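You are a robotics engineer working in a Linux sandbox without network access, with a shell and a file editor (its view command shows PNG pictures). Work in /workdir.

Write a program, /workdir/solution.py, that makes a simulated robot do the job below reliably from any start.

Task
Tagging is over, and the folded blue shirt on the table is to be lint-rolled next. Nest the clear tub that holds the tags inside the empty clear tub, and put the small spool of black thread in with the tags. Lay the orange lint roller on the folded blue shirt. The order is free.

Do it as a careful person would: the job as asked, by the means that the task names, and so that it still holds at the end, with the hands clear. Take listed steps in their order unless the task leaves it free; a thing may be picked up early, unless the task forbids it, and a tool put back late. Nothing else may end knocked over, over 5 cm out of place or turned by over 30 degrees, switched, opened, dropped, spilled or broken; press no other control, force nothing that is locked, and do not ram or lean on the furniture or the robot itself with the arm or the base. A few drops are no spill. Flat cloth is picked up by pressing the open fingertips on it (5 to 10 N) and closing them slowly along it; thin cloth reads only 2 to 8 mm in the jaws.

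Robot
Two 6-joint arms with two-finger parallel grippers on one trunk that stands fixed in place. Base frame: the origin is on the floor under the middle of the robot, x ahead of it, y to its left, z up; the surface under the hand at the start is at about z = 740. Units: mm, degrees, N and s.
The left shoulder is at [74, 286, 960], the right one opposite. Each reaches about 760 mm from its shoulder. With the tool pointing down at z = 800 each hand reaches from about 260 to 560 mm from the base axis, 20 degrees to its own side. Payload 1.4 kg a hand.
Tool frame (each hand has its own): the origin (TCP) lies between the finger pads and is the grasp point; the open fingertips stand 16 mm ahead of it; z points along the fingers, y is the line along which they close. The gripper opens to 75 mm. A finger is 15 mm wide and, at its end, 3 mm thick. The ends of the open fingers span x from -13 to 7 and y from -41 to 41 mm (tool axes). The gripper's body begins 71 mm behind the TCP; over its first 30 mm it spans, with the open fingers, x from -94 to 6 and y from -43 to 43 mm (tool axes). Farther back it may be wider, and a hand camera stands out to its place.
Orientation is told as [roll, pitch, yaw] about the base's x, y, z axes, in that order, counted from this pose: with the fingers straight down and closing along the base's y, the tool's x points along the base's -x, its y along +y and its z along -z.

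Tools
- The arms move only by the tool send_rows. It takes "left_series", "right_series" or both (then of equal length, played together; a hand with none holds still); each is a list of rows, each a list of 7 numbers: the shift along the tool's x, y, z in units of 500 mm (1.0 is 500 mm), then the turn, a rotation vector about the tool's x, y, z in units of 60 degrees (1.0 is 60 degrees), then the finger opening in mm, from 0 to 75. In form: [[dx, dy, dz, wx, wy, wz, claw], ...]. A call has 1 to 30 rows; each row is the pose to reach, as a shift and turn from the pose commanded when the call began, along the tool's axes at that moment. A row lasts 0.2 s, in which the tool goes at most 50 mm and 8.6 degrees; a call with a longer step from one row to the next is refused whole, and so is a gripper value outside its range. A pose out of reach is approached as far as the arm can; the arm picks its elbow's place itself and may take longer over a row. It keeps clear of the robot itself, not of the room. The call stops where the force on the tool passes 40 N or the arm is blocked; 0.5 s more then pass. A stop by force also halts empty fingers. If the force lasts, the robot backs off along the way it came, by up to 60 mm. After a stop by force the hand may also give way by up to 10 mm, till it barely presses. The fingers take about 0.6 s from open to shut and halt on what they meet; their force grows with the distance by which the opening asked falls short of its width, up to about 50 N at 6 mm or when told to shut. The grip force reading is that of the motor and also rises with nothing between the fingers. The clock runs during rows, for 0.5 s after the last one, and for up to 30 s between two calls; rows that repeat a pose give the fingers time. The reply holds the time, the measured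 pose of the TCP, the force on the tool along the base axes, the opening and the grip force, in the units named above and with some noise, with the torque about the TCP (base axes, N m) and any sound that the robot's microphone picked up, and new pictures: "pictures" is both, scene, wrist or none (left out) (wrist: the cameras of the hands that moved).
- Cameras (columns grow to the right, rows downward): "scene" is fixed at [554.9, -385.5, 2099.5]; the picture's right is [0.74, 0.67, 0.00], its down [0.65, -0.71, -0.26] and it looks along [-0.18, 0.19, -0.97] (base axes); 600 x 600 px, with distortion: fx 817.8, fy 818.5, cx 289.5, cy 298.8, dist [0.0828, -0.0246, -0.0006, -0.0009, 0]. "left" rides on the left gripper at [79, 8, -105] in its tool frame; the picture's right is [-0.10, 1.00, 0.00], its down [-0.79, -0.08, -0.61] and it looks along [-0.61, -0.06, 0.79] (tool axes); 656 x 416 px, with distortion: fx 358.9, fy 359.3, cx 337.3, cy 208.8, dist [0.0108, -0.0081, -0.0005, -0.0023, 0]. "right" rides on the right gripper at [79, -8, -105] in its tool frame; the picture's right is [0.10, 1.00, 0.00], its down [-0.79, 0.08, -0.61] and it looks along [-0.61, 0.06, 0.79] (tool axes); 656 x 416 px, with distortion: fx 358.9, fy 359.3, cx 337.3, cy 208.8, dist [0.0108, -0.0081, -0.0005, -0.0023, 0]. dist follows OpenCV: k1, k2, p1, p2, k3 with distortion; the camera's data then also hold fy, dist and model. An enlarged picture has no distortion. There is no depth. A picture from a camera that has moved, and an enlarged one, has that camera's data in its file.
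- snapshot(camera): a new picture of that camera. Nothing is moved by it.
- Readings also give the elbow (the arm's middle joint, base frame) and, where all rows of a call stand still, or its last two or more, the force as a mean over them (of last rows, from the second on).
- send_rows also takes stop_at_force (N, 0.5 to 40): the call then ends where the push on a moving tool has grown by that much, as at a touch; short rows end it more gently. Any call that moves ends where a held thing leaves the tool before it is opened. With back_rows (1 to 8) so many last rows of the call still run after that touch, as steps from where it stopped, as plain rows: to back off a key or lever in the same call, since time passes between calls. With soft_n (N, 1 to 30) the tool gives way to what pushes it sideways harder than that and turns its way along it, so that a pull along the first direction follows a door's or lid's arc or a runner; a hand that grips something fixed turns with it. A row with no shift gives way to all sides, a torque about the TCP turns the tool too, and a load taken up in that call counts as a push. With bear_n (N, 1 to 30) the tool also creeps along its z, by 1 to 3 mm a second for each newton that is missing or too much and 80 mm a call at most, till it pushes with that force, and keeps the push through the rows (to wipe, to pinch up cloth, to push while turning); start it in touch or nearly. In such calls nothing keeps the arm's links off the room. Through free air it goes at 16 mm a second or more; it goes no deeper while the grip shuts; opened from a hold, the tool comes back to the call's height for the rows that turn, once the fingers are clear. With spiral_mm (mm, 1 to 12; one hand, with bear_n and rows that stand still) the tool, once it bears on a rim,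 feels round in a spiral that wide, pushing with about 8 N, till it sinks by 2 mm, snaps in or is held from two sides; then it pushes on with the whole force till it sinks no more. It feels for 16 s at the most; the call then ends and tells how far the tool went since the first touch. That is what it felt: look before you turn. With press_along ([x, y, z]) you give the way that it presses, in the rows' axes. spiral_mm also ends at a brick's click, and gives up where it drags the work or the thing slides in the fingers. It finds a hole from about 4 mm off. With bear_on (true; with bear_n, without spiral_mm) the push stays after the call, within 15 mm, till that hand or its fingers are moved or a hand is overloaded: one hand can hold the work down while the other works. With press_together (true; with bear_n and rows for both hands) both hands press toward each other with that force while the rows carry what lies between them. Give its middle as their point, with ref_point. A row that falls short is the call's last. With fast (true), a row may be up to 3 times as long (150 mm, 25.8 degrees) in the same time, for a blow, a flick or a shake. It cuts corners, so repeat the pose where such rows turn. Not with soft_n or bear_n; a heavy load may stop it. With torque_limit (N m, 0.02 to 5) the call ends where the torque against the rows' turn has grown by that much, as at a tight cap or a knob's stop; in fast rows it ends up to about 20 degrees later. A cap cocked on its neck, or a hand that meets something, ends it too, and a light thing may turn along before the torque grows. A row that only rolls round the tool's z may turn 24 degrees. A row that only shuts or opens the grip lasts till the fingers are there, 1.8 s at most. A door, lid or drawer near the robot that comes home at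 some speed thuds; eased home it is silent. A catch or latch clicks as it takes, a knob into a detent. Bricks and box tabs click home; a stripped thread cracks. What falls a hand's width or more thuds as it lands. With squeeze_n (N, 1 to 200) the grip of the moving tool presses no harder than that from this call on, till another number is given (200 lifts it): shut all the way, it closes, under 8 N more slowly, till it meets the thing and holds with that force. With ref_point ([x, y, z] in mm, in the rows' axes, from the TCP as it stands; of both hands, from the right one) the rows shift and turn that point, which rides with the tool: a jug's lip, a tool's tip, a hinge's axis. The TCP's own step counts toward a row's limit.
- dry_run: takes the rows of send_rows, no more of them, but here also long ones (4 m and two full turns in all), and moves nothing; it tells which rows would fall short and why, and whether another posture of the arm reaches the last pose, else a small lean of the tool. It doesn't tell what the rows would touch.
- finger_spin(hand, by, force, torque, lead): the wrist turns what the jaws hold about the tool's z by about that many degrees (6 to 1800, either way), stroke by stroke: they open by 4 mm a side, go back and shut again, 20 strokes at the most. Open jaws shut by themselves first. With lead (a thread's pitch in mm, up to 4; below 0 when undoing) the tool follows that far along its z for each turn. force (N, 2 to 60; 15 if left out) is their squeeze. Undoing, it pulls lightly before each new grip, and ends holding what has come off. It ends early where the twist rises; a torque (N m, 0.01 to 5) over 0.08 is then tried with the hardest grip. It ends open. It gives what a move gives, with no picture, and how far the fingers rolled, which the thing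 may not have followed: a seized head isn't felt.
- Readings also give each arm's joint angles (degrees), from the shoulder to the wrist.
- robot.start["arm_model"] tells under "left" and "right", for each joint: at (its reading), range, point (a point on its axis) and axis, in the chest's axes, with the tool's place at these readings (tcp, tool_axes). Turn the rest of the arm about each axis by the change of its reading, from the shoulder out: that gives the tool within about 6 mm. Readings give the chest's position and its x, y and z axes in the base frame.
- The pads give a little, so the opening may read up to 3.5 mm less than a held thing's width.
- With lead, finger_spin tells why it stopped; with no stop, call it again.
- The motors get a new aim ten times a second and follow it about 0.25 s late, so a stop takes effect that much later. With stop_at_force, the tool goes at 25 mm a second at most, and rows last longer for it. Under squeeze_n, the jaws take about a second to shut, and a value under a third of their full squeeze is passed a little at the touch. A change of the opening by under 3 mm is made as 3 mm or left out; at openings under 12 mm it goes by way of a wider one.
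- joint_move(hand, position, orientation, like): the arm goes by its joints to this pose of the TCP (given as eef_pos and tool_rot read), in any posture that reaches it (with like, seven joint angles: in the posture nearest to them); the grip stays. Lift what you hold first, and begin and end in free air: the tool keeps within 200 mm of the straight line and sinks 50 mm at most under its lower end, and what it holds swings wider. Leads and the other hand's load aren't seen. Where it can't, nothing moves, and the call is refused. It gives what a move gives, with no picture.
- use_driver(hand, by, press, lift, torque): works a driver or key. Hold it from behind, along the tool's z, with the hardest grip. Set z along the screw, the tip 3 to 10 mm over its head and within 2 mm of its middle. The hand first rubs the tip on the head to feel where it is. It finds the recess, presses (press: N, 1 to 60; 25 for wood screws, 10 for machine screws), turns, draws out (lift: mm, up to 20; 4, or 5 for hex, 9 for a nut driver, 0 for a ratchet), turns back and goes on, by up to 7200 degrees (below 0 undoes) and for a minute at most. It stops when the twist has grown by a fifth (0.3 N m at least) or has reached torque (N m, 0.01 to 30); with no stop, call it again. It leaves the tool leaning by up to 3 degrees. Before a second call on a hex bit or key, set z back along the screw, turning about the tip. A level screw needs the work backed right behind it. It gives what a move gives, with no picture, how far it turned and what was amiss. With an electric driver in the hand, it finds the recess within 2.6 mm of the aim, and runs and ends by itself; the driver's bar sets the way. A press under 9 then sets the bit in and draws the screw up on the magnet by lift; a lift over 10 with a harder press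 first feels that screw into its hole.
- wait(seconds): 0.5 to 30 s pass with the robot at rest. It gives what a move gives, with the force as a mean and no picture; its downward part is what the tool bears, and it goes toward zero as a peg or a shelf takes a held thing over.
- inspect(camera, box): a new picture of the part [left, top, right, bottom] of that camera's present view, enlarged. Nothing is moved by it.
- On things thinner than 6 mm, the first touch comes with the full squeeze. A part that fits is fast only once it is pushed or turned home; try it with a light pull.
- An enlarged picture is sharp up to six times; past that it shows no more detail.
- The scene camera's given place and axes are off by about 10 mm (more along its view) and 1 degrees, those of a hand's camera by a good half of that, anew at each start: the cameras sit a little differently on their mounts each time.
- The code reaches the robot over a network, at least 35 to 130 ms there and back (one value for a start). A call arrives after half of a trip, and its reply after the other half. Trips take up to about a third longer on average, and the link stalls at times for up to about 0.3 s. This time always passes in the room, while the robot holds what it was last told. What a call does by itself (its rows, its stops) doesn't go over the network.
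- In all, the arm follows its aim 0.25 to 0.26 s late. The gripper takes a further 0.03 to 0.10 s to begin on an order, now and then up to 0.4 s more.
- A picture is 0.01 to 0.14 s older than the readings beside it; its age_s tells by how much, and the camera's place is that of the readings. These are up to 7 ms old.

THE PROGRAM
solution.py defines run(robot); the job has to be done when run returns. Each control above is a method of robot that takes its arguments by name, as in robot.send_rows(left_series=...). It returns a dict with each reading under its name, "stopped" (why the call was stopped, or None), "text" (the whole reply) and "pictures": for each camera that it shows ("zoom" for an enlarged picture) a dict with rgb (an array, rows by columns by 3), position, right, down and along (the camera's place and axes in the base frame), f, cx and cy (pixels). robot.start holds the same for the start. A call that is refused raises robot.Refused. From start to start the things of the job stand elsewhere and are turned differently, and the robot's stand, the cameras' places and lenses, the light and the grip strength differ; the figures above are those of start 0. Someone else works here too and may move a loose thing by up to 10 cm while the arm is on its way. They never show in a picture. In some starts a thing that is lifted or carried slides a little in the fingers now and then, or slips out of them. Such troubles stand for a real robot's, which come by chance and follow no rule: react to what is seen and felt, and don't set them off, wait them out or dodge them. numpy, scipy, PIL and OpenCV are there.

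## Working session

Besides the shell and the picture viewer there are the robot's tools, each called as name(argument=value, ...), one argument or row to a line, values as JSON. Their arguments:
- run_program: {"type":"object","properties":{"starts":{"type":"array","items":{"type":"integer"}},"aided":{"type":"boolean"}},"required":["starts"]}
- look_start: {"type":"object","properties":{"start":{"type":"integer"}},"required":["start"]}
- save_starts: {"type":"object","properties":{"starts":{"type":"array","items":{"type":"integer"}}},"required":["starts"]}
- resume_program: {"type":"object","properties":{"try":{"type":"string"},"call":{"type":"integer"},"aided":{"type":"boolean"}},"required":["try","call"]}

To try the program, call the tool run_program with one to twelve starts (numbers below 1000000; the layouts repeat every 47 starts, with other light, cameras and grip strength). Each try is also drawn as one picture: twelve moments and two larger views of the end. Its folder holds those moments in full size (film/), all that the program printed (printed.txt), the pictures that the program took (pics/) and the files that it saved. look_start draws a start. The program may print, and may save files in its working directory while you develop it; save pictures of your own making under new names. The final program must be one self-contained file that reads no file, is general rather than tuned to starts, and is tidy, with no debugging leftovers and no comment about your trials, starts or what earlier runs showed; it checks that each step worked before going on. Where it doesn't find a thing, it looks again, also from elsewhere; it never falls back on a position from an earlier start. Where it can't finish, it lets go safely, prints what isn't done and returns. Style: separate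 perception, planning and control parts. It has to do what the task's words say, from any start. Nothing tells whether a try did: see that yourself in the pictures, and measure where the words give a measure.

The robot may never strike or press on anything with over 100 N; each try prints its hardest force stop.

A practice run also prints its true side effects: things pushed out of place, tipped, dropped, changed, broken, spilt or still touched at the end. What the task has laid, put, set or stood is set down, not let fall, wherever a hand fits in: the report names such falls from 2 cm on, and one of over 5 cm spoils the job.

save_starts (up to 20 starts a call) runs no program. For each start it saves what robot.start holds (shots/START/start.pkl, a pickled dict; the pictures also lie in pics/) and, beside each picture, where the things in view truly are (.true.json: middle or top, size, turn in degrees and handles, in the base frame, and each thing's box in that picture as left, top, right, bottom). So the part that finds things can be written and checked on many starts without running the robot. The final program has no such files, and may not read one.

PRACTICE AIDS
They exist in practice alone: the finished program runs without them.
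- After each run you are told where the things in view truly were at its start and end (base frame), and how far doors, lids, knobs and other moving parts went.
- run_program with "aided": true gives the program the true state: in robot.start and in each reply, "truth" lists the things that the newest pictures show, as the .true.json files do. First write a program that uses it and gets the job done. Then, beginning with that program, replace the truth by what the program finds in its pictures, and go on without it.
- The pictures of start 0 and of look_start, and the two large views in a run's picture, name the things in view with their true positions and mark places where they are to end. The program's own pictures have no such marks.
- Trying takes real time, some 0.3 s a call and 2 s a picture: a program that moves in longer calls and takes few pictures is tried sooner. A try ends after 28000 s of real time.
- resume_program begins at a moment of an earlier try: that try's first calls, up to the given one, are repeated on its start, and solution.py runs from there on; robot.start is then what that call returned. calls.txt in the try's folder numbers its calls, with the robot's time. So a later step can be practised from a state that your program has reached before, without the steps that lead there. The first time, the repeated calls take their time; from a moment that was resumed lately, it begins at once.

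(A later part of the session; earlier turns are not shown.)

```bash
cd /workdir && cat parts/00_head.py parts/10_camera.py parts/20_map.py
```

```text
"""Nest the tag tub in the empty tub, put the spool in with the tags, lay the lint roller on the shirt.

Units are mm, radians and N unless a name says otherwise. Poses are 4 x 4 matrices.
"""
import copy
import itertools
from dataclasses import dataclass

import cv2
import numpy as np
from scipy.ndimage import maximum_filter1d
from scipy.optimize import differential_evolution
from scipy.spatial.transform import Rotation

TABLE_Z = 740.0
HANDS = ("left", "right")
THINGS = ("tag tub", "empty tub", "spool", "roller", "shirt")
UP = np.array([0.0, 0.0, 1.0])
FINGERS_DOWN = np.diag([-1.0, 1.0, -1.0])
rad = np.radians


# ======================================================================================
# Geometry
# ======================================================================================

def make_pose(rotation=np.eye(3), position=(0.0, 0.0, 0.0)):
    pose = np.eye(4)
    pose[:3, :3] = rotation
    pose[:3, 3] = position
    return pose


def turn(vector):
    return Rotation.from_rotvec(vector).as_matrix()


def turn_vector(rotation):
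    return Rotation.from_matrix(rotation).as_rotvec()


def flat_pose(x, y, yaw, z=TABLE_Z):
    return make_pose(turn([0.0, 0.0, yaw]), (x, y, z))


def inverse(pose):
    return make_pose(pose[:3, :3].T, -pose[:3, :3].T @ pose[:3, 3])


def transform(pose, points):
    return np.asarray(points, float) @ pose[:3, :3].T + pose[:3, 3]


def placed(poses, points):
    """The points as carried by each of the poses."""
    poses = np.asarray(poses)
    return points @ poses[:, :3, :3].transpose(0, 2, 1) + poses[:, None, :3, 3]


def shifted(pose, shift):
    return make_pose(pose[:3, :3], pose[:3, 3] + shift)


def raised(pose, height):
    return shifted(pose, height * UP)


def drawn_back(poses, distance):
    return poses @ make_pose(position=(0.0, 0.0, -distance))


def stepped(poses, steps):
    """Each pose after a shift and a turn about its own origin, both in base axes."""
    moved = np.array(poses, float)
    moved[..., :3, :3] = turn(steps[..., 3:]) @ moved[..., :3, :3]
    moved[..., :3, 3] += steps[..., :3]
    return moved


def step_between(start, end):
    return np.concatenate([end[:3, 3] - start[:3, 3], turn_vector(end[:3, :3] @ start[:3, :3].T)])


def angles_to(poses, pose):
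    return np.arccos(np.clip((np.sum(poses[:, :3, :3] * pose[:3, :3], axis=(1, 2)) - 1) / 2, -1.0, 1.0))


def yaw_of(pose):
    return np.arctan2(pose[1, 0], pose[0, 0])


def tilt_of(pose):
    return np.arccos(np.clip(pose[2, 2], -1.0, 1.0))


def levelled(pose, z=TABLE_Z):
    return flat_pose(pose[0, 3], pose[1, 3], yaw_of(pose), z)


def gap_between(a, b):
    """Distance and angle from one pose to another."""
    return (np.linalg.norm(a[:3, 3] - b[:3, 3]),
            np.linalg.norm(turn_vector(a[:3, :3].T @ b[:3, :3])))


def is_near(a, b, distance, degrees):
    return bool(np.all(np.less(gap_between(a, b), (distance, rad(degrees)))))


def blend(a, b, share):
    rotation = a[:3, :3] @ turn(share * turn_vector(a[:3, :3].T @ b[:3, :3]))
    return make_pose(rotation, a[:3, 3] + share * (b[:3, 3] - a[:3, 3]))


def legs(start, end, longest, widest):
    """Poses after `start` up to `end`, in even steps of at most that length and turn."""
    distance, angle = gap_between(start, end)
    count = int(np.ceil(max(distance / longest, angle / widest, 1e-3)))
    return [blend(start, end, (k + 1) / count) for k in range(count)]


def unit(vectors):
    vectors = np.asarray(vectors, float)
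    return vectors / np.maximum(np.linalg.norm(vectors, axis=-1, keepdims=True), 1e-9)


def wrap(angle, period=2 * np.pi):
    return (angle + period / 2) % period - period / 2


def read_tool_pose(reply, hand):
    rotation = Rotation.from_euler("xyz", reply[hand + "_tool_rot"], degrees=True).as_matrix()
    return make_pose(rotation @ FINGERS_DOWN, reply[hand + "_eef_pos"])


# ======================================================================================
# Perception: pictures
# ======================================================================================

class View:
    """A picture with the lens and the pose of the camera that took it."""

    def __init__(self, picture):
        self.rgb = np.asarray(picture["rgb"])
        self.height, self.width = self.rgb.shape[:2]
        self.focal = np.array([picture["f"], picture.get("fy", picture["f"])], float)
        self.centre = np.array([picture["cx"], picture["cy"]], float)
        self.dist = np.array(picture.get("dist", np.zeros(5)), float)
        axes = np.array([picture["right"], picture["down"], picture["along"]], float).T
        self.read_pose = make_pose(Rotation.from_matrix(axes).as_matrix(), picture["position"])
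        self.pose = self.read_pose
        self.blocked = np.zeros((self.height, self.width), np.uint8)
        self.log_rgb = np.log(self.rgb.astype(np.float32) + 8.0)

    def pixels(self, local):
        """Pixels of points given in the camera's own axes."""
        depth = np.maximum(local[..., 2], 1e-3)
        x, y = np.clip(local[..., 0] / depth, -1.6, 1.6), np.clip(local[..., 1] / depth, -1.6, 1.6)
        k1, k2, p1, p2, k3 = self.dist
        r2 = np.minimum(x * x + y * y, 1.6)
        gain = 1 + r2 * (k1 + r2 * (k2 + r2 * k3))
        u = x * gain + 2 * p1 * x * y + p2 * (r2 + 2 * x * x)
        v = y * gain + 2 * p2 * x * y + p1 * (r2 + 2 * y * y)
        return np.stack([u, v], axis=-1) * self.focal + self.centre

    def project(self, points, pose=None):
        return self.pixels(transform(inverse(self.pose if pose is None else pose), points))

    def rays(self, pixels):
        """Directions, in the camera's own axes, that these pixels look along."""
        pixels = np.asarray(pixels, float)
        flat = (pixels - self.centre) / self.focal
        for _ in range(6):
            local = np.concatenate([flat, np.ones_like(flat[..., :1])], axis=-1)
            flat = flat + (pixels - self.pixels(local)) / self.focal
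        return np.concatenate([flat, np.ones_like(flat[..., :1])], axis=-1)

    def on_level(self, pixels, z):
        rays = self.rays(pixels) @ self.pose[:3, :3].T
        return self.pose[:3, 3] + rays * ((z - self.pose[2, 3]) / np.minimum(rays[..., 2:], -1e-3))

    def pixels_per_mm(self, points):
        return self.focal[0] / np.maximum(transform(inverse(self.pose), points)[..., 2], 1.0)

    def sees(self, pixels, border=2):
        u, v = pixels[..., 0], pixels[..., 1]
        inside = (u > border) & (v > border) & (u < self.width - 1 - border) & (v < self.height - 1 - border)
        return inside & (sample(self.blocked, pixels) == 0)

    def in_frame(self, frame):
        """The same view, with its pose told in that frame."""
        view = copy.copy(self)
        view.pose = inverse(frame) @ self.pose
        return view

    def balanced(self, cast):
        self.log_rgb = self.log_rgb - np.asarray(cast, np.float32)
        return self

    def whiteness(self):
        """Blue over red: high on white and clear plastic, low on wood, and little changed by shade."""
        return self.log_rgb[..., 2] - self.log_rgb[..., 0]

    def lightness(self):
        return self.log_rgb[..., :2].mean(axis=2)

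    def paleness(self):
        """The weakest colour channel: high only on white."""
        return self.log_rgb.min(axis=2)

    def redness(self):
        return np.ascontiguousarray(self.log_rgb[..., 0])

    def blueness(self):
        """Clear plastic raises this over any background but white."""
        return np.ascontiguousarray(self.log_rgb[..., 2])


def stitch(pictures):
    """One large view from enlarged parts of the same camera's picture."""
    parts = [View(picture) for picture in pictures]
    focal = np.mean([part.focal[0] for part in parts])
    spans = np.array([part.rays([[0, 0], [part.width - 1, part.height - 1]])[:, :2] * focal for part in parts])
    low, high = np.floor(spans[:, 0].min(axis=0)), np.ceil(spans[:, 1].max(axis=0))
    size = tuple(int(value) for value in high - low + 1)
    total, weights = np.zeros(size[::-1] + (3,), np.float32), np.zeros(size[::-1], np.float32)
    for part in parts:
        scale = focal / part.focal[0]
        warp = np.hstack([scale * np.eye(2), (-scale * part.centre - low)[:, None]])
        inside = np.pad(np.ones((part.height - 4, part.width - 4), np.uint8), 2)
        weight = cv2.warpAffine(cv2.distanceTransform(inside, cv2.DIST_L1, 3), warp, size)
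        total += weight[..., None] * cv2.warpAffine(part.rgb.astype(np.float32), warp, size, flags=cv2.INTER_CUBIC)
        weights += weight
    rgb = np.clip(total / np.maximum(weights, 1e-6)[..., None], 0, 255).astype(np.uint8)
    whole = View(dict(pictures[0], rgb=rgb, f=focal, cx=-low[0], cy=-low[1]))
    whole.blocked[weights < 0.5] = 1
    return whole


def sample(image, pixels):
    shape = pixels.shape[:-1]
    flat = np.asarray(pixels, np.float32).reshape(-1, 2)
    count = len(flat)
    flat = np.concatenate([flat, np.zeros((-count % 512 or 512, 2), np.float32)]).reshape(-1, 512, 2)
    values = cv2.remap(image, flat, None, cv2.INTER_LINEAR, borderMode=cv2.BORDER_REPLICATE)
    return values.reshape((-1,) + image.shape[2:])[:count].reshape(shape + image.shape[2:])


def blur(image, sigma):
    return cv2.GaussianBlur(image, (0, 0), sigma) if sigma > 0.3 else image


def masked_blur(image, mask, sigma):
    weight = mask.astype(np.float32)
    return blur(image * weight, sigma) / np.maximum(blur(weight, sigma), 1e-3)


def disc(radius):
    size = 2 * int(round(radius)) + 1
    return cv2.getStructuringElement(cv2.MORPH_ELLIPSE, (size, size))


class Grid:
    """A level raster over the table: columns run along x, rows along y."""

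    def __init__(self, low, high, step):
        self.low, self.step = np.asarray(low, float), step
        self.columns, self.rows = np.ceil((np.asarray(high) - self.low) / step).astype(int)

    def points(self, z):
        x, y = np.meshgrid(np.arange(self.columns), np.arange(self.rows))
        return np.stack([x * self.step + self.low[0], y * self.step + self.low[1], np.full(x.shape, z)], axis=-1)

    def cells(self, points):
        return (np.asarray(points)[..., :2] - self.low) / self.step

    def place(self, cells):
        return np.asarray(cells) * self.step + self.low

    def render(self, view, image, z):
        """The image as seen from straight above on the level z, and where the view shows that level."""
        pixels = view.project(self.points(z))
        return sample(image, pixels), view.sees(pixels)


# ======================================================================================
# Perception: the table's grain as a map that tells where a hand camera truly is
# ======================================================================================

WOOD = np.array([5.15, 4.93, 4.47])     # the table's log colour under neutral light
WOOD_WHITENESS = -0.42                  # wood stays below this


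def colour_cast(view):
    """What to take off a camera's log colours so that the table, the warmest large area in view, gets its own."""
    colours = blur(view.log_rgb, 1.0)[::3, ::3][view.blocked[::3, ::3] == 0]
    colours = colours[colours[:, 0] > 4.0]
    white = colours[:, 2] - colours[:, 0]
    usual = np.percentile(white, 15)
    for _ in range(5):
        usual = np.median(white[np.abs(white - usual) < 0.15])
    wood = colours[np.abs(white - usual) < 0.15]
    return np.median(wood[:, 0]) + np.median(wood - wood[:, :1], axis=0) - WOOD


def wood_mask(view, hidden=()):
    """Where the picture shows wood, apart from what the bodies with the points in `hidden` cover."""
    covered = np.zeros_like(view.blocked)
    for body in hidden:
        fill_hull(view, covered, body)
    colour = blur(view.log_rgb, 1.0)
    white, green = colour[..., 2] - colour[..., 0], colour[..., 1] - colour[..., 0]
    wood = ((white < WOOD_WHITENESS) & (green < -0.02) & (green > 0.85 * white)).astype(np.uint8)
    wood = cv2.morphologyEx(wood, cv2.MORPH_CLOSE, disc(2))
    return (cv2.morphologyEx(wood, cv2.MORPH_OPEN, disc(2)) > 0) & ((view.blocked | cv2.dilate(covered, disc(5))) == 0)


def grain(lightness, mask, fine):
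    """Detail of the size `fine` (in cells), freed of shade and brought to an even contrast."""
    detail = masked_blur(lightness, mask, fine) - masked_blur(lightness, mask, 3.5 * fine)
    contrast = np.sqrt(masked_blur(detail * detail, mask, 7 * fine) + 0.008 ** 2)
    return np.where(mask, detail / contrast, 0.0).astype(np.float32)


def table_flow(points, centre):
    """How points seen on the table shift with each of the six parts of a step of the camera."""
    rays = points - centre
    motion = np.zeros(points.shape[:-1] + (3, 6))
    motion[..., :3] = np.eye(3)
    for axis in range(3):
        motion[..., 3 + axis] = np.cross(np.eye(3)[axis], rays)
    return motion[..., :2, :] - (rays[..., :2] / rays[..., 2:])[..., None] * motion[..., 2:, :]


class TableMap:
    """The bare table as the scene camera shows it, laid out flat."""

    LOW, HIGH = np.array([-150.0, -950.0]), np.array([1150.0, 1050.0])
    RANGE = 340.0

    def __init__(self, view, hidden):
        self.grid = Grid(self.LOW, self.HIGH, 1.0)
        scale = view.focal[0] / (view.pose[2, 3] - TABLE_Z)
        layers = np.dstack([blur(view.lightness(), 0.4 * scale), wood_mask(view, hidden).astype(np.float32)])
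        layers, seen = self.grid.render(view, layers, TABLE_Z)
        self.lightness = np.ascontiguousarray(layers[..., 0])
        self.wood = seen & (layers[..., 1] > 0.99)

    def _window(self, low, high, step=1):
        low = np.clip(np.floor(low), self.LOW, self.HIGH - 20)
        high = np.clip(np.ceil(high), low + 20, self.HIGH)
        (x0, y0), (x1, y1) = (low - self.LOW).astype(int), (high - self.LOW).astype(int)
        return Grid(low, high, float(step)), np.s_[y0:y1:step, x0:x1:step]

    def _layer(self, low, high, step, fine):
        grid, window = self._window(low, high, step)
        full = np.s_[window[0].start:window[0].stop, window[1].start:window[1].stop]
        wood = self.wood[full]
        lightness = masked_blur(self.lightness[full], wood, 0.5 * (step - 1))[::step, ::step]
        return grid, grain(lightness, wood[::step, ::step], fine), wood[::step, ::step]

    def _extent(self, view, usable):
        rows, columns = np.nonzero(usable[::8, ::8])
        points = view.on_level(8.0 * np.stack([columns, rows], axis=1), TABLE_Z)[:, :2]
        points = points[np.linalg.norm(points - view.pose[:2, 3], axis=1) < self.RANGE]
        return (points.min(axis=0), points.max(axis=0)) if len(points) > 100 else None

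    def _seen_grain(self, view, usable, grid, fine):
        scale = view.focal[0] / (1.25 * (view.pose[2, 3] - TABLE_Z))
        layers = np.dstack([masked_blur(view.lightness(), usable, 0.45 * grid.step * scale),
                            usable.astype(np.float32)])
        layers, seen = grid.render(view, layers, TABLE_Z)
        near = np.linalg.norm(grid.points(0.0)[..., :2] - view.pose[:2, 3], axis=-1) < self.RANGE
        mask = seen & near & (layers[..., 1] > 0.99)
        return grain(layers[..., 0], mask, fine), mask

    def _coarse_steps(self, view, usable, extent, count=3):
        """The likeliest camera steps: those under which most patches of the picture agree with the map."""
        size, reach, step = 24, 58, 2
        pad = (reach + size) * step
        grid, known, _ = self._layer(extent[0] - pad, extent[1] + pad, step, 0.7)
        seen, mask = self._seen_grain(view, usable, grid, 0.7)
        padded = np.pad(known, reach)
        centres, scores = [], []
        for row, column in itertools.product(range(0, grid.rows - size, 18), range(0, grid.columns - size, 18)):
            patch = np.s_[row:row + size, column:column + size]
            if mask[patch].mean() > 0.45:
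                around = padded[row:row + size + 2 * reach, column:column + size + 2 * reach]
                scores.append(cv2.matchTemplate(around, seen[patch], cv2.TM_CCORR) / size ** 2)
                centres.append([*grid.place([column + size / 2, row + size / 2]), TABLE_Z])
        if len(centres) < 5:
            return []
        scores = [np.maximum(cv2.dilate(score, disc(1)), 0.0) ** 2 for score in scores]
        flow = table_flow(np.array(centres), view.pose[:3, 3]) / step
        common = flow.mean(axis=0)
        half, angles, found = 42, rad(np.arange(-8.0, 8.1, 2.0)), []
        for bend in itertools.product((-14.0, 0.0, 14.0), angles, angles, rad(np.arange(-9.0, 9.1, 1.5))):
            offsets = np.rint((flow - common)[:, :, 2:] @ bend).astype(int).clip(half - reach, reach - half)
            total = sum(score[reach + dy - half:reach + dy + half + 1, reach + dx - half:reach + dx + half + 1]
                        for score, (dx, dy) in zip(scores, offsets))
            _, best, _, peak = cv2.minMaxLoc(total)
            found.append((best, np.array(peak) - half, np.array(bend)))
        steps, peaks = [], []
        for _, peak, bend in sorted(found, key=lambda item: -item[0]):
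            if len(steps) < count and all(np.linalg.norm(peak - other) > 4 for other in peaks):
                peaks.append(peak)
                steps.append(np.concatenate([(peak - common[:, 2:] @ bend) * step, bend]))
        return steps

    def _align(self, view, usable, extent, stages):
        """Moves the view's pose till its grain lies on the map's; gives their agreement."""
        agreement = 0.0
        for step, fine, rounds in stages:
            grid, known, wood = self._layer(extent[0] - 40, extent[1] + 40, step, fine)
            slope = np.dstack(np.gradient(known, step)[::-1])
            inner = cv2.erode(wood.astype(np.uint8), disc(2)) > 0
            points = grid.points(TABLE_Z)
            for _ in range(rounds):
                seen, mask = self._seen_grain(view, usable, grid, fine)
                both = inner & (cv2.erode(mask.astype(np.uint8), disc(2)) > 0)
                if both.sum() * step ** 2 < 5000:
                    return 0.0
                alike = masked_blur(seen * known, both, 10.0 / step)
                weight = np.clip(alike[both], 0.0, 1.0) + 0.1
                own_slope = np.dstack(np.gradient(seen, step)[::-1])[both]
                flow = table_flow(points[both], view.pose[:3, 3])
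                ours, theirs = (np.einsum("ni,nij->nj", part, flow) for part in (own_slope, slope[both]))
                mean = (ours + theirs) / 2
                normal = (mean * weight[:, None]).T @ mean
                change = 1.4 * np.linalg.solve(normal + 1e-6 * np.diag(np.diag(normal)),
                                               (mean * weight[:, None]).T @ (seen - known)[both])
                view.pose = stepped(view.pose, change)
                agreement = float(np.corrcoef(seen[both], known[both])[0, 1])
                if np.abs(flow @ change).mean() < 0.04 * step:
                    break
        return agreement

    def locate(self, view, trusted, hidden):
        """Sets the true pose of a hand camera's view, from its present pose as a guess; tells if that worked."""
        guess, usable = view.pose, wood_mask(view, hidden)
        extent = self._extent(view, usable)
        if extent is None:
            return False
        rough, exact = [(3, 1.0, 6), (2, 0.8, 8)], [(1, 1.0, 6)]
        tries = [(self._align(view, usable, extent, rough), view.pose)] if trusted else []
        if not tries or tries[0][0] < 0.55:
            view.pose = guess
            for step in self._coarse_steps(view, usable, extent):
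                view.pose = stepped(guess, step)
                tries.append((self._align(view, usable, extent, rough), view.pose))
                if tries[-1][0] > 0.55:
                    break
        agreement, view.pose = max(tries, key=lambda item: item[0], default=(0.0, guess))
        self._align(view, usable, extent, exact)
        view.agreement = agreement  # dev
        if agreement > 0.6 or (agreement > 0.4 and trusted and is_near(view.pose, guess, 8.0, 1.5)):
            return True
        view.pose = guess
        return False
```

```bash
cd /workdir && cat parts/25_fit.py parts/28_hand.py
```

```text
# ======================================================================================
# Perception: fitting the edges of a known shape
# ======================================================================================

@dataclass
class Edges:
    """Points on a thing's edges, each with the edge's direction and the way to its paler side."""
    points: np.ndarray
    along: np.ndarray
    paler: np.ndarray

    @staticmethod
    def join(parts):
        return Edges(*(np.concatenate([getattr(part, name) for part in parts])
                       for name in ("points", "along", "paler")))

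    def part(self, index):
        return Edges(self.points[index], self.along[index], self.paler[index])

    def moved(self, pose):
        return Edges(transform(pose, self.points), self.along @ pose[:3, :3].T, self.paler @ pose[:3, :3].T)


@dataclass
class Fit:
    pose: np.ndarray
    share: float = 0.0      # of the edge points in view, the share that lies on an edge of the picture
    in_view: float = 0.0    # the share of the edge points that is in view


ON_TABLE = np.eye(6)[:, [0, 1, 5]]
UPRIGHT = np.eye(6)[:, [0, 1, 2, 5]]
FREE = np.eye(6)


def rounded_outline(half_x, half_y, radius, z, count):
    """Evenly spaced points of a rounded rectangle, with their outward normals."""
    core = np.array([half_x - radius, half_y - radius])
    angles = np.concatenate([np.linspace(k, k + 1, 24) for k in range(4)]) * np.pi / 2
    corners = np.repeat(core * [[1, 1], [-1, 1], [-1, -1], [1, -1]], 24, axis=0)
    path = corners + radius * np.stack([np.cos(angles), np.sin(angles)], axis=1)
    path, angles = np.vstack([path, path[:1]]), np.append(angles, 2 * np.pi)
    length = np.concatenate([[0.0], np.cumsum(np.linalg.norm(np.diff(path, axis=0), axis=1) + 1e-9)])
    at = (np.arange(count) + 0.5) / count * length[-1]
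    angles = np.interp(at, length, angles)
    points = np.stack([np.interp(at, length, path[:, 0]), np.interp(at, length, path[:, 1]), np.full(count, z)], axis=1)
    return points, np.stack([np.cos(angles), np.sin(angles), np.zeros(count)], axis=1)


def ring_edges(ring, count, pale_inside):
    points, outward = rounded_outline(*ring, count)
    return Edges(points, np.cross(UP, outward), -outward if pale_inside else outward)


def project_edges(view, edges, pose):
    """Pixels of the edge points, and their normals in the picture, pointing to the paler side."""
    pixels = view.project(transform(pose, edges.points))
    along = unit(view.project(transform(pose, edges.points + edges.along)) - pixels)
    paler = view.project(transform(pose, edges.points + edges.paler)) - pixels
    normals = np.stack([-along[:, 1], along[:, 0]], axis=1)
    return pixels, normals * np.sign(np.sum(normals * paler, axis=1))[:, None]


def find_edges(view, image, edges, pose, reach_mm, least):
    """For each edge point, how far along its normal the picture grows paler, and how sharply."""
    pixels, normals = project_edges(view, edges, pose)
    scale = view.pixels_per_mm(transform(pose, edges.points))
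    reach = np.maximum(reach_mm * scale, 2.0)
    offsets = reach[:, None] * np.linspace(-1, 1, 21)
    sideways = np.stack([-normals[:, 1], normals[:, 0]], axis=1)[:, None]
    spots = pixels[:, None] + offsets[..., None] * normals[:, None]
    half = np.clip(0.6 * scale, 1.0, 2.0)[:, None, None] * normals[:, None]
    rise = np.mean([sample(image, spots + side * sideways + half) - sample(image, spots + side * sideways - half)
                    for side in (-2.0, 0.0, 2.0)], axis=0)
    peaks = (rise[:, 1:-1] >= rise[:, :-2]) & (rise[:, 1:-1] > rise[:, 2:])
    liking = np.where(peaks, np.minimum(rise[:, 1:-1], 4 * least), 0.0) * (1 - 0.6 * np.linspace(-0.9, 0.9, 19) ** 2)
    index, best = np.arange(len(pixels)), 1 + np.argmax(liking, axis=1)
    before, at, after = (rise[index, best + k] for k in (-1, 0, 1))
    between = np.clip(0.5 * (after - before) / np.maximum(2 * at - before - after, 1e-6), -0.5, 0.5)
    visible = view.sees(pixels, 4) & view.sees(spots[:, 0]) & view.sees(spots[:, -1])
    found = visible & (liking.max(axis=1) > 0) & (at > least)
    return pixels, normals, offsets[index, best] + between * reach / 10, reach, visible, found


def fit_edges(view, image, shape, pose, freedom=ON_TABLE, reaches=(4.0, 3.0, 2.0, 1.5, 1.5), least=0.05):
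    """Moves the pose till the edges of `shape(pose)` lie on the image's.

    The columns of `freedom` are the steps that it may take; the shorter one is, the more it is held back.
    """
    steps = freedom.T * [1.0, 1.0, 1.0, 0.01, 0.01, 0.01]
    total = np.zeros(len(steps))
    for reach_mm in reaches:
        edges = shape(pose)
        pixels, normals, offsets, reach, _, found = find_edges(view, image, edges, pose, reach_mm, least)
        if found.sum() < 12:
            return Fit(pose)
        motions = [view.project(transform(stepped(pose, step), edges.points)) - pixels for step in steps]
        slopes = np.sum(np.array(motions) * normals, axis=2).T[found]
        change, weight = np.zeros(len(steps)), np.ones(len(slopes))
        for _ in range(4):
            weighted = slopes * weight[:, None]
            change = np.linalg.solve(weighted.T @ slopes + 0.05 * np.eye(len(steps)),
                                     weighted.T @ offsets[found] - 0.05 * total)
            weight = 1 / (1 + ((offsets[found] - slopes @ change) / (0.25 * reach[found])) ** 2) ** 1.5
        pose, total = stepped(pose, change @ steps), total + change
    _, _, offsets, reach, visible, found = find_edges(view, image, shape(pose), pose, 1.5, least)
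    close = found & (np.abs(offsets) < 0.6 * reach)
    return Fit(pose, close.sum() / max(visible.sum(), 1), visible.mean())


def edge_evidence(view, image, edges, poses, blur_px, cap):
    """For many poses at once: the mean capped rise of the image across the edges."""
    smooth = blur(image, blur_px)
    rises = np.dstack(np.gradient(smooth)[::-1]) * (2.5 * blur_px)
    scores = []
    for chunk in np.array_split(np.asarray(poses), max(1, len(poses) * len(edges.points) // 150000)):
        local = inverse(view.pose) @ chunk
        at, ahead, paler = (view.pixels(points @ local[:, :3, :3].transpose(0, 2, 1) + local[:, None, :3, 3])
                            for points in (edges.points, edges.points + edges.along, edges.points + edges.paler))
        normals = unit((ahead - at)[..., ::-1] * [-1, 1])
        normals *= np.sign(np.sum(normals * (paler - at), axis=-1, keepdims=True))
        rise = np.clip(np.sum(sample(rises, at) * normals, axis=-1) / cap, -0.5, 1.0)
        visible = view.sees(at)
        scores.append((rise * visible).sum(axis=1) / np.maximum(visible.sum(axis=1), 0.3 * len(edges.points)))
    return np.concatenate(scores)


def poses_around(pose, shifts, turns=((0.0, 0.0, 0.0),)):
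    """The pose with every combination of the given shifts and turns about its own origin."""
    shifts = np.asarray(shifts, float)
    poses = np.tile(np.eye(4), (len(turns), len(shifts), 1, 1))
    poses[:, :, :3, :3] = (turn(np.asarray(turns, float)) @ pose[:3, :3])[:, None]
    poses[:, :, :3, 3] = pose[:3, 3] + shifts
    return poses.reshape(-1, 4, 4)


def lattice(*axes):
    """All points of a lattice; each axis is given as (half range, step)."""
    values = [np.arange(-int(half / step), int(half / step) + 1) * step for half, step in axes]
    return np.array(list(itertools.product(*values)), float)


# ======================================================================================
# Perception: the hand in its own camera
# ======================================================================================

# A finger, in tool axes: its back as (thickness, z) at x = 7, and the far edge of its pad as (x, z).
FINGER_BACK = np.array([[1.8, 15.0], [2.8, 10.0], [4.2, 3.0], [5.6, -5.0], [8.0, -13.0], [12.0, -23.0],
                        [16.5, -35.0], [20.5, -45.0], [22.7, -51.0], [23.0, -57.0]])
FINGER_PAD = np.array([[5.0, 17.0], [-5.0, 16.7], [-8.5, 15.3], [-18.0, 3.5], [-25.5, -9.0], [-32.0, -20.0],
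                       [-37.0, -31.0]])
WIDE_OPEN = 75.0


def finger_lines(gap, side):
    back = np.stack([np.full(len(FINGER_BACK), 7.0), side * (gap / 2 + FINGER_BACK[:, 0]), FINGER_BACK[:, 1]], axis=1)
    pad = np.stack([FINGER_PAD[:, 0], np.full(len(FINGER_PAD), side * gap / 2), FINGER_PAD[:, 1]], axis=1)
    return back, pad


def line_edges(corners, paler, spacing):
    parts = []
    for start, end in zip(corners[:-1], corners[1:]):
        count = max(1, int(round(np.linalg.norm(end - start) / spacing)))
        points = start + (np.arange(count)[:, None] + 0.5) / count * (end - start)
        parts.append(Edges(points, np.tile(unit(end - start), (count, 1)), np.tile(paler, (count, 1))))
    return Edges.join(parts)


def open_finger_edges():
    parts = []
    for side in (-1, 1):
        back, pad = finger_lines(WIDE_OPEN, side)
        parts += [line_edges(back[:-1], [0.0, side, 0.0], 1.5), line_edges(pad[:-1], [0.0, -side, 0.0], 1.5)]
    return Edges.join(parts)


def find_open_fingers(view, told_tool):
    """Where the tool truly is, for the view's pose, as its open fingers show."""
    edges, image = open_finger_edges(), view.redness()
    along = view.pose[:3, :3]
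    poses = poses_around(told_tool, lattice((14, 1.0), (14, 1.0), (22, 2.0)) @ along.T)
    best = poses[np.argmax(edge_evidence(view, image, edges.part(np.s_[::3]), poses, 2.5, 0.5))]
    return fit_edges(view, blur(image, 0.7), lambda _: edges, best, FREE[:, :3], (2.0, 1.5, 1.0, 1.0), 0.12)


def fill_hull(view, mask, points):
    local = transform(inverse(view.pose), points)
    pixels = view.pixels(local[local[:, 2] > 15.0])
    if len(pixels) >= 3:
        cv2.fillConvexPoly(mask, cv2.convexHull(np.rint(pixels).astype(np.int32)), 1)


def block_body(view, points):
    """Marks what a body with these corner points hides."""
    mask = np.zeros_like(view.blocked)
    fill_hull(view, mask, points)
    view.blocked |= cv2.dilate(mask, disc(5))


def block_fingers(view, tool, gap):
    """Marks what the fingers and the gripper's body hide."""
    mask = np.zeros_like(view.blocked)
    for side in (-1, 1):
        back, pad = finger_lines(gap, side)
        pad = np.vstack([pad, [[-60.0, side * gap / 2, -60.0]]])
        for top, bottom in ((18.0, -5.1), (4.0, -23.1), (-8.0, -61.0)):
            part = np.vstack([back, pad, back * [1, 0, 1] + [0, side * gap / 2, 0]])
            fill_hull(view, mask, transform(tool, part[(part[:, 2] <= top) & (part[:, 2] >= bottom)]))
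    body = [(x, y, z) for x in (7.0, -90.0) for y in (-gap / 2 - 24, gap / 2 + 24) for z in (-58.0, -80.0)]
    fill_hull(view, mask, transform(tool, body))
    fill_hull(view, mask, transform(tool, [(x, y, z) for x in (7.0, -90.0) for y in (-45, 45) for z in (-58.0, -80.0)]))
    view.blocked |= cv2.dilate(mask, disc(5))
```

```bash
cd /workdir && cat parts/30_things.py
```

```text
# ======================================================================================
# Perception: the things of the job
# ======================================================================================

def cylinder_edges(radius, low, high, eye, spacing, pale_inside=True, rims="outline"):
    """The outline of a cylinder about z as seen from `eye`, or its side lines with the rims that face the eye."""
    sign = 1.0 if pale_inside else -1.0
    bearing, spread = np.arctan2(eye[1], eye[0]), np.arccos(min(radius / max(np.hypot(*eye[:2]), 1e-6), 1.0))
    parts = []
    for angle in (bearing - spread, bearing + spread) if spread > 0 and high - low > 2 * spacing else ():
        outward = np.array([np.cos(angle), np.sin(angle), 0.0])
        parts.append(line_edges(radius * outward + np.outer([low + 1, high - 1], UP), -sign * outward, spacing))
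    angles = np.linspace(0, 2 * np.pi, int(2 * np.pi * radius / spacing), endpoint=False)
    outward = np.stack([np.cos(angles), np.sin(angles), 0 * angles], axis=1)
    side_shows = np.abs(wrap(angles - bearing)) < spread
    for z, facing in ((low, -1.0), (high, 1.0)):
        cap_shows = facing * (eye[2] - z) > 0
        keep = {"outline": side_shows != cap_shows, "facing": side_shows, "none": side_shows & False}[rims]
        inward = np.where(side_shows[:, None], -facing * UP, -outward)
        parts.append(Edges((radius * outward + z * UP)[keep], np.cross(UP, outward)[keep], sign * inward[keep]))
    return Edges.join(parts)


def eye_in(pose, view):
    return transform(inverse(pose), view.pose[:3, 3])


def match_shape(layers, kernels, grid, half_size, yaws, count, spacing):
    """The places and turns at which kernels, given as functions of (x, y), best match the rendered layers."""
    cells = int(half_size / grid.step)
    x, y = np.meshgrid(*[np.arange(-cells, cells + 1) * grid.step] * 2)
    best, best_yaw = np.full(layers[0].shape, -np.inf, np.float32), np.zeros(layers[0].shape)
    for yaw in yaws:
        along, across = x * np.cos(yaw) + y * np.sin(yaw), y * np.cos(yaw) - x * np.sin(yaw)
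        score = sum(cv2.filter2D(layer, -1, kernel(along, across).astype(np.float32), borderType=cv2.BORDER_CONSTANT)
                    for layer, kernel in zip(layers, kernels))
        best_yaw[score > best] = yaw
        best = np.maximum(best, score)
    found = []
    for _ in range(count):
        _, score, _, cell = cv2.minMaxLoc(best)
        found.append((*grid.place(cell), best_yaw[cell[::-1]]))
        cv2.circle(best, cell, int(spacing / grid.step), -1e9, -1)
    return found


def contrast(bright, dark):
    return bright / bright.sum() - dark / dark.sum()


def rounded_distance(x, y, half_x, half_y, radius):
    dx, dy = np.abs(x) - half_x + radius, np.abs(y) - half_y + radius
    return np.hypot(np.maximum(dx, 0), np.maximum(dy, 0)) + np.minimum(np.maximum(dx, dy), 0) - radius


def level_layer(view, image, grid, z, low, high):
    """The image on the level z, scaled so that `low` to `high` becomes 0 to 1."""
    scale = view.focal[0] / (view.pose[2, 3] - z)
    layer, seen = grid.render(view, blur(image, 0.35 * grid.step * scale), z)
    return (np.clip((layer - low) / (high - low), 0.0, 1.0) * seen).astype(np.float32)


def settle(view, image, shape, pose, shifts, turns, blur_mm, cap):
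    """The pose near the given one whose edges the image bears out best."""
    edges = shape(pose)
    skip = max(1, len(edges.points) // 110)
    poses = poses_around(pose, shifts, turns)
    blur_px = max(1.0, blur_mm * float(view.pixels_per_mm(pose[:3, 3])))
    return poses[np.argmax(edge_evidence(view, image, edges.part(np.s_[::skip]), poses, blur_px, cap))]


def level_shifts(half, step):
    return lattice((half, step), (half, step), (0, 1))


def yaw_turns(half_degrees, step_degrees):
    return rad(lattice((0, 1), (0, 1), (half_degrees, step_degrees)))


class Tub:
    """Origin under the middle of the base; x across, y along the tub. Rings: half x, half y, corner radius, z."""

    FLANGE_OUT, FLANGE_IN = (62.5, 89.5, 30.9, 51.0), (58.1, 85.2, 26.2, 49.5)
    LEDGE_OUT, LEDGE_IN = (59.7, 86.8, 28.2, 36.6), (54.1, 81.2, 22.3, 35.0)
    BASE = (45.5, 72.5, 14.0, 1.0)
    HEIGHT, NESTED_RISE, TAGS_Z = 51.0, 16.0, 8.0
    EDGES = Edges.join([ring_edges(ring, 71, pale_inside) for ring, pale_inside in
                        ((FLANGE_OUT, True), (FLANGE_IN, False), (LEDGE_OUT, True), (LEDGE_IN, False))])

    @staticmethod
    def shape(_):
        return Tub.EDGES

    @staticmethod
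    def sight(eye, points):
        """For rays from the eye through the points: the layers of plastic on each, and whether it may meet the tags."""
        slope_x, slope_y = ((points[..., axis] - eye[..., axis]) / (points[..., 2] - eye[..., 2]) for axis in (0, 1))

        def inside(ring, z):
            x, y = eye[..., 0] + slope_x * (z - eye[..., 2]), eye[..., 1] + slope_y * (z - eye[..., 2])
            return 0.5 - 0.5 * np.tanh(rounded_distance(x, y, *ring[:3]) / 1.1)

        rings = (Tub.FLANGE_OUT, Tub.FLANGE_IN, Tub.LEDGE_OUT, Tub.LEDGE_IN, Tub.BASE)
        flange, mouth, ledge, throat, base = (inside(ring, ring[3]) for ring in rings)
        layers = flange - mouth + ledge - throat + 0.3 * np.maximum(np.maximum(mouth, throat), base)
        return layers, np.maximum(base, inside(Tub.BASE, 24.0)) > 0.15

    @staticmethod
    def cuts(count):
        """Rows of points across the rim, from inside to outside."""
        rim, outward = rounded_outline(*Tub.FLANGE_OUT, count)
        return rim[:, None] + np.arange(-24.0, 20.1, 1.2)[:, None] * outward[:, None]

    @staticmethod
    def rim_agreement(view, image, poses, cuts, sights, lag):
        """How each cut across the rim of a tub at each pose bears out the sights along it, and whether it counts.

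        What is compared is the change of whiteness over `lag` samples; a cut counts if it shows against the wood.
        """
        layers, tags = zip(*sights)
        pixels = view.project(placed(poses, cuts.reshape(-1, 3))).reshape(len(poses), *cuts.shape[:2], 2)
        usable, whiteness = view.sees(pixels) & (sum(tags) == 0), sample(image, pixels)
        seen, expected = ((values[..., lag:] - values[..., :-lag]) * (usable[..., lag:] & usable[..., :-lag])
                          for values in (whiteness, 1 - 0.5 ** sum(layers)))
        power = np.sum(expected ** 2, axis=-1)
        agreement = np.sum(seen * expected, axis=-1) / np.sqrt((np.sum(seen ** 2, axis=-1) + 0.02) * (power + 0.01))
        return agreement, (power > 0.3) & (whiteness[..., -1] < WOOD_WHITENESS)

    @staticmethod
    def best_match(poses, agreement, counts):
        best = np.argmax(np.sum(np.maximum(agreement, 0.0) ** 2, axis=1))
        return Fit(poses[best], agreement[best, counts[best]].sum() / max(counts[best].sum(), 12), counts[best].mean())

    @staticmethod
    def match(view, pose, span, rises=(0.0,)):
        """The level pose near the given one at which tubs, stacked at these rises, best explain the picture."""
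        image, cuts, fit = blur(view.whiteness(), 0.7), Tub.cuts(48), Fit(pose)
        for shifts, turns, lag in ((level_shifts(span, 2.5), yaw_turns(2, 2), 4),
                                   (level_shifts(3.0, 1.0), yaw_turns(3, 1), 3),
                                   (level_shifts(1.0, 0.5), yaw_turns(0.5, 0.5), 3)):
            poses, eye = poses_around(fit.pose, shifts, turns), eye_in(fit.pose, view)
            sights = [Tub.sight(eye - rise * UP, cuts - rise * UP) for rise in rises]
            fit = Tub.best_match(poses, *Tub.rim_agreement(view, image, poses, cuts, sights, lag))
        return fit

    @staticmethod
    def fit_pair(view, upper, lower, span):
        """Fits two tubs at once: one near `upper` that may lie at any slant, and one on the table near `lower`."""
        image, rim = blur(view.whiteness(), 0.7), flat_pose(0.0, 0.0, 0.0, Tub.HEIGHT)

        def varied(pose, steps):
            poses = np.tile(pose @ rim, (len(steps), 1, 1))
            poses[:, :3, :3] = turn(steps[:, 3:]) @ pose[:3, :3]
            poses[:, :3, 3] += steps[:, :3]
            return poses @ inverse(rim)

        def agreements(steps, cuts, lag):
            pair = varied(upper, steps[:6].T), varied(lower, (ON_TABLE @ steps[6:]).T)
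            frames = [np.linalg.inv(poses) for poses in pair]
            for poses in pair:
                sights = [Tub.sight(placed(frame, view.pose[None, :3, 3])[:, None].astype(np.float32),
                                    placed(frame @ poses, cuts.reshape(-1, 3)).reshape(-1, *cuts.shape).astype(np.float32))
                          for frame in frames]
                yield (poses, *Tub.rim_agreement(view, image, poses, cuts, sights, lag))

        def misfit(steps):
            return -sum(np.sum(np.maximum(part, 0.0) ** 2, axis=1) for _, part, _ in agreements(steps, Tub.cuts(24), 4))

        spans = span * np.array([1.0, 1.0, 0.8, *rad([0.8, 0.8, 0.55]), 0.45, 0.45, rad(0.3)])
        best = min((differential_evolution(misfit, np.stack([-spans, spans], axis=1), maxiter=120, tol=0.002, seed=seed,
                                           mutation=(0.4, 0.9), recombination=0.9, polish=False, updating="deferred",
                                           vectorized=True) for seed in range(3)), key=lambda result: result.fun)
        return [Tub.best_match(*parts) for parts in agreements(best.x[:, None], Tub.cuts(48), 3)]

    @staticmethod
    def is_askew(pose):
        return tilt_of(pose) > rad(0.1)

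    @staticmethod
    def fit_held(view, pose, tool):
        """Fits a tub that hangs in the fingers, where it may have swung about the pinch and slid a little."""
        image, pinch = view.blueness(), drawn_back(tool, -10.0)
        in_pinch = inverse(pinch) @ pose
        edges = Tub.EDGES.moved(in_pinch)
        poses = pinch @ np.array([make_pose(turn(swing)) for swing in rad(lattice((27, 1.5), (18, 1.5), (0, 1)))])
        best = poses[np.argmax(edge_evidence(view, image, edges.part(np.s_[::2]), poses, 2.5, 0.12))]
        freedom = np.kron(np.eye(2), tool[:3, :3]) * [0.15, 0.1, 0.15, 0.5, 0.5, 0.15]
        fit = fit_edges(view, blur(image, 0.7), lambda _: edges, best, freedom)
        return Fit(fit.pose @ in_pinch, fit.share, fit.in_view)

    @staticmethod
    def fit(view, pose, span):
        """Fits a tub that stands on the table or, if the pose is that high, in the other tub."""
        return Tub.match(view, pose, span, (0.0, -Tub.NESTED_RISE) if pose[2, 3] > TABLE_Z + 8.0 else (0.0,))

    @staticmethod
    def seeming_height(view, pose):
        """The height at which a single tub near this pose stands by its size in the picture, or None."""
        rough = Tub.match(view, pose, 12.0)
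        if rough.share < 0.5 or rough.in_view < 0.35:
            return None
        sight = view.pose[:3, 3] - raised(rough.pose, Tub.HEIGHT)[:3, 3]
        fits = [Tub.match(view, shifted(rough.pose, rise * sight / sight[2]), 2.5) for rise in np.arange(-48, 49, 6.0)]
        best = max(fits, key=lambda fit: fit.share)
        exact = fit_edges(view, blur(view.whiteness(), 0.7), Tub.shape, best.pose, UPRIGHT, (2.0, 1.5, 1.5))
        note("height", best.pose[:3, 3], best.share, best.in_view, exact.pose[2, 3], exact.share)
        return exact.pose[2, 3] if best.share > 0.88 else None

    @staticmethod
    def places(view, grid):
        """The likeliest poses of tubs on the table."""
        def band(outer, inner):
            def kernel(x, y):
                off = np.abs(rounded_distance(x, y, *((np.array(outer) + inner)[:3] / 2)))
                return contrast(np.exp(-(off / 2.5) ** 2), np.exp(-(off / 8.0) ** 2))
            return kernel

        layers = [level_layer(view, view.whiteness(), grid, TABLE_Z + z, -0.75, -0.15) for z in (50.0, 36.0)]
        kernels = [band(Tub.FLANGE_OUT, Tub.FLANGE_IN), band(Tub.LEDGE_OUT, Tub.LEDGE_IN)]
        return [flat_pose(*place) for place in match_shape(layers, kernels, grid, 115, rad(np.arange(0, 180, 4.0)), 5, 60)]

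    @staticmethod
    def dark_share(view, pose):
        """How much of the tub's floor is covered by black tags."""
        pixels = view.project(transform(pose, lattice((36, 2), (62, 2), (0, 1)) + Tub.TAGS_Z * UP))
        colours = sample(view.log_rgb, pixels)[view.sees(pixels)]
        return float(np.mean((colours[:, 0] < 4.45) & (colours[:, 2] - colours[:, 0] > -0.2))) if len(colours) else 0.0

    @staticmethod
    def body():
        return np.vstack([rounded_outline(*ring, 36)[0] for ring in (Tub.FLANGE_OUT, Tub.LEDGE_OUT, Tub.BASE)])


class Spool:
    """Origin in its middle; z along its axis."""

    RADIUS, HALF, FLANGE, THREAD, HOLE = 14.0, 21.3, 2.2, 12.2, 3.4

    @staticmethod
    def standing(x, y, floor=TABLE_Z):
        return flat_pose(x, y, 0.0, floor + Spool.HALF)

    @staticmethod
    def lying(x, y, yaw, floor=TABLE_Z):
        return flat_pose(x, y, yaw, floor + Spool.RADIUS) @ make_pose(turn([0.0, np.pi / 2, 0.0]))

    @staticmethod
    def stands(pose):
        return abs(pose[2, 2]) > 0.7

    @staticmethod
    def edges(view, pose):
        eye, inner = eye_in(pose, view), Spool.HALF - Spool.FLANGE
        parts = [cylinder_edges(Spool.RADIUS, low, high, eye, 1.8)
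                 for low, high in ((inner, Spool.HALF), (-Spool.HALF, -inner))]
        parts.append(cylinder_edges(Spool.THREAD, -inner, inner, eye, 2.5, False, "none"))
        if abs(unit(eye)[2]) > 0.5:
            parts.append(ring_edges((Spool.HOLE,) * 3 + (np.sign(eye[2]) * Spool.HALF,), 14, False))
        edges = Edges.join(parts)
        sight = edges.points[:, None] + np.arange(1.0, 60.0, 0.7)[:, None] * unit(eye - edges.points)[:, None]
        radial, axial = np.hypot(sight[..., 0], sight[..., 1]), np.abs(sight[..., 2])
        solid = (axial < Spool.HALF - 0.1) & (radial < np.where(axial > inner, Spool.RADIUS - 0.1, Spool.THREAD - 0.3))
        shows = ~solid.any(axis=1)
        return edges.part(shows)

    @staticmethod
    def fit(view, pose, span):
        def shape(at):
            return Spool.edges(view, at)

        image = view.paleness()
        turns = yaw_turns(0, 1) if Spool.stands(pose) else yaw_turns(12, 4)
        pose = settle(view, image, shape, pose, level_shifts(span, 1.0), turns, 0.8, 0.4)
        return fit_edges(view, blur(image, 0.7), shape, pose, ON_TABLE, (2.0, 1.5, 1.5, 1.0), 0.12)

    @staticmethod
    def search(view, grid):
        def top(x, y):
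            r = np.hypot(x, y)
            return contrast((r > 5) & (r < 12.5), (r > 15.5) & (r < 20)) + 0.5 * contrast((r > 5) & (r < 8), r < 3)

        def thread(x, y):
            return contrast((np.abs(x) < 17) & (np.abs(y) < 10), rounded_distance(x, y, 28, 22, 6) < 0)

        def flanges(x, y):
            return contrast((np.abs(np.abs(x) - 21) < 3) & (np.abs(y) < 12), rounded_distance(x, y, 30, 22, 6) < 0)

        pale = level_layer(view, view.paleness(), grid, TABLE_Z + 2 * Spool.HALF, 4.0, 5.3)
        poses = [Spool.standing(x, y) for x, y, _ in match_shape([pale], [top], grid, 22, [0.0], 8, 25)]
        layers = [level_layer(view, image, grid, TABLE_Z + Spool.RADIUS, *span)
                  for image, span in ((view.redness(), (4.7, 4.0)), (view.paleness(), (4.5, 5.2)))]
        places = match_shape(layers, [thread, flanges], grid, 38, rad(np.arange(0, 180, 15.0)), 6, 30)
        poses += [Spool.lying(*place) for place in places]
        return [Spool.fit(view, pose, 6.0) for pose in poses]

    @staticmethod
    def body():
        return np.vstack([rounded_outline(*[Spool.RADIUS] * 3, z, 10)[0] for z in (-Spool.HALF, 0.0, Spool.HALF)])


class Roller:
    """As it lies: origin on the table under the middle of the roll; x toward the handle."""

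    RADIUS, HALF_ROLL, NECK, MIDDLE = 23.5, 51.5, 81.0, 85.0
    ARCH = np.array([[0, 23.5], [71, 35.0], [84, 37.0], [100, 36.0], [120, 32.0], [140, 25.0], [160, 16.5], [185, 7.0]])
    HANDLE = np.array([[84, 14.5], [90, 12.4], [98, 11.9], [118, 13.2], [146, 14.8], [172, 13.0], [186, 9.5], [192, 4]])
    FORK = np.array([[0, 56.5], [21, 56.5], [34, 55.5], [42, 53.5], [49, 50.5], [55, 46], [60, 40], [68, 25], [71, 8]])
    FEET = np.array([[0.0, -HALF_ROLL, 0.0], [0.0, HALF_ROLL, 0.0], [185.0, 0.0, 0.0]])
    ROLL = make_pose(turn([np.pi / 2, 0.0, 0.0]), (0.0, 0.0, RADIUS))

    @staticmethod
    def on_axis(x, y):
        return np.stack(np.broadcast_arrays(x, y, np.interp(x, *Roller.ARCH.T)), axis=-1)

    @staticmethod
    def roll_edges(view, pose):
        eye = eye_in(pose @ Roller.ROLL, view)
        edges = cylinder_edges(Roller.RADIUS, -Roller.HALF_ROLL, Roller.HALF_ROLL, eye, 2.0, rims="facing")
        return edges.moved(Roller.ROLL)

    @staticmethod
    def outline_evidence(view, pose, line, lift, unseen):
        """How clearly the colour changes along a line (x, y) of the frame and its mirror image."""
        edges = Edges.join([line_edges(Roller.on_axis(line[:, 0], side * line[:, 1]) + lift * UP, [1.0, side, 0.0], 2.0)
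                            for side in (-1, 1)])
        scale = float(view.pixels_per_mm(pose[:3, 3]))
        pixels, normals = project_edges(view, edges, pose)
        cuts = pixels[:, None] + normals[:, None] * scale * np.arange(-4, 4.1)[:, None]
        colours, visible = sample(blur(view.log_rgb, 0.5 * scale), cuts), view.sees(pixels)
        step = np.linalg.norm(colours[:, 2:] - colours[:, :-2], axis=-1).max(axis=1)
        return float(np.minimum(step[visible], 0.3).mean()) if visible.mean() > 0.3 else unseen

    @staticmethod
    def handle_evidence(view, pose):
        return Roller.outline_evidence(view, pose, Roller.HANDLE, 0.0, 0.08)

    @staticmethod
    def frame_shows(view, pose):
        """Whether handle and fork are where the pose has them; for a close view that misses the roll."""
        return min(Roller.handle_evidence(view, pose), Roller.outline_evidence(view, pose, Roller.FORK[3:], 9.0, 0.3)) > 0.22

    @staticmethod
    def fit(view, pose, span):
        def shape(at):
            return Roller.roll_edges(view, at)

        image = view.paleness()
        pose = settle(view, image, shape, pose, level_shifts(span, 1.5), yaw_turns(6, 2), 1.2, 0.3)
        return fit_edges(view, blur(image, 0.7), shape, pose, ON_TABLE, (3.0, 2.5, 2.0, 1.5), 0.08)

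    @staticmethod
    def search(view, grid):
        def roll(x, y):
            return contrast((np.abs(x) < 20) & (np.abs(y) < 48), rounded_distance(x, y, 36, 62, 8) < 0)

        pale = level_layer(view, view.paleness(), grid, TABLE_Z + Roller.RADIUS + 6, 4.6, 5.3)
        fits = []
        for place in match_shape([pale], [roll], grid, 72, rad(np.arange(0, 180, 7.5)), 5, 40):
            fit = Roller.fit(view, flat_pose(*place), 9.0)
            fit.pose = max((fit.pose, fit.pose @ flat_pose(0, 0, np.pi, 0)), key=lambda at: Roller.handle_evidence(view, at))
            fits.append(fit)
        return fits

    @staticmethod
    def body():
        roll = np.vstack([rounded_outline(*[Roller.RADIUS] * 3, z, 10)[0] for z in np.linspace(-59, 59, 7)])
        frame = [Roller.on_axis(line[:, 0], side * line[:, 1]) + lift * UP
                 for line in (Roller.HANDLE, Roller.FORK) for side in (-1, 1) for lift in (0.0, 10.0)]
        return np.vstack([transform(Roller.ROLL, roll)] + frame)


class Platform:
    """The dark slab that bears the robot's arms, in the base frame. It overhangs the table just higher than a tub."""

    MIDDLE, HALF, BOTTOM, TOP = np.array([41.5, 0.0]), np.array([120.5, 433.0]), 795.0, 860.0

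    @staticmethod
    def edges(view, base):
        eye, parts = eye_in(base, view), []
        corners = Platform.MIDDLE + Platform.HALF * [[1, -1], [1, 1], [-1, 1], [-1, -1]]
        for start, end in zip(corners, np.roll(corners, -1, axis=0)):
            outward = np.cross(unit([*(end - start), 0.0]), UP)
            z = Platform.BOTTOM if (eye[:2] - start) @ outward[:2] > 0 else Platform.TOP
            parts.append(line_edges(np.array([[*start, z], [*end, z]]), outward, 6.0))
        return Edges.join(parts)

    @staticmethod
    def search(view):
        """The robot's base frame as the slab's outline shows it, or None."""
        def shape(at):
            return Platform.edges(view, at)

        def ends(at):
            edges = shape(at)
            return edges.part(np.abs(edges.paler[:, 1]) > 0.5)

        image = blur(view.lightness(), 0.7)
        base = settle(view, image, shape, np.eye(4), lattice((66, 2), (0, 1), (0, 1)), yaw_turns(3, 0.25), 2.0, 0.3)
        base = settle(view, image, ends, base, lattice((0, 1), (70, 1), (0, 1)), yaw_turns(0, 1), 2.0, 0.3)
        fit = fit_edges(view, image, shape, base, ON_TABLE, (4.0, 3.0, 2.0, 2.0), 0.1)
        ends_found = find_edges(view, image, ends(fit.pose), fit.pose, 5.0, 0.1)[-1].sum()
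        note("platform", fit.pose[:2, 3], np.degrees(yaw_of(fit.pose)), fit.share, fit.in_view, ends_found)
        return fit.pose if fit.share > 0.3 and ends_found > 12 else None


@dataclass
class Shirt:
    outline: np.ndarray

    TOP = TABLE_Z + 4.0

    def depth_of(self, points):
        """How far inside the outline each point lies."""
        outline = self.outline.astype(np.float32)
        return np.array([cv2.pointPolygonTest(outline, (float(x), float(y)), True) for x, y in points[:, :2]])

    def middle(self):
        moments = cv2.moments(self.outline.astype(np.float32))
        return np.array([moments["m10"], moments["m01"]]) / moments["m00"]

    @staticmethod
    def search(view, grid, roller):
        """The large blue patch with dark trim that has the most table round it; the roller may lie across it."""
        cover = np.zeros_like(view.blocked)
        if roller is not None:
            fill_hull(view, cover, transform(roller, Roller.body()))
        layers, seen = grid.render(view, np.dstack([blur(view.log_rgb, 1.5), wood_mask(view), cover]), Shirt.TOP)
        white, green = layers[..., 2] - layers[..., 0], layers[..., 1] - layers[..., 0]
        covered = layers[..., 4] > 0.5
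        blue = cv2.morphologyEx((seen & ~covered & (white > 0.11) & (green < 0.24)).astype(np.uint8), cv2.MORPH_OPEN, disc(2))
        count, labels = cv2.connectedComponents(cv2.morphologyEx(blue | covered, cv2.MORPH_CLOSE, disc(14 / grid.step)))
        best, best_wood = None, 0.3
        for cells in filter(len, (np.argwhere((labels == label) & (blue > 0)) for label in range(1, count))):
            hull = cv2.convexHull(cells[:, ::-1].astype(np.int32))
            if not 25000 < cv2.contourArea(hull) * grid.step ** 2 < 80000:
                continue
            patch = cv2.fillConvexPoly(np.zeros_like(blue), hull, 1)
            around = cv2.dilate(patch, disc(16 / grid.step)) > patch
            wood = float(np.mean(layers[..., 3][around & seen] > 0.5))
            if wood > best_wood and np.mean(white[patch > 0] > 0.38) > 0.03:
                best, best_wood = Shirt(grid.place(hull[:, 0])), wood
        return best
```

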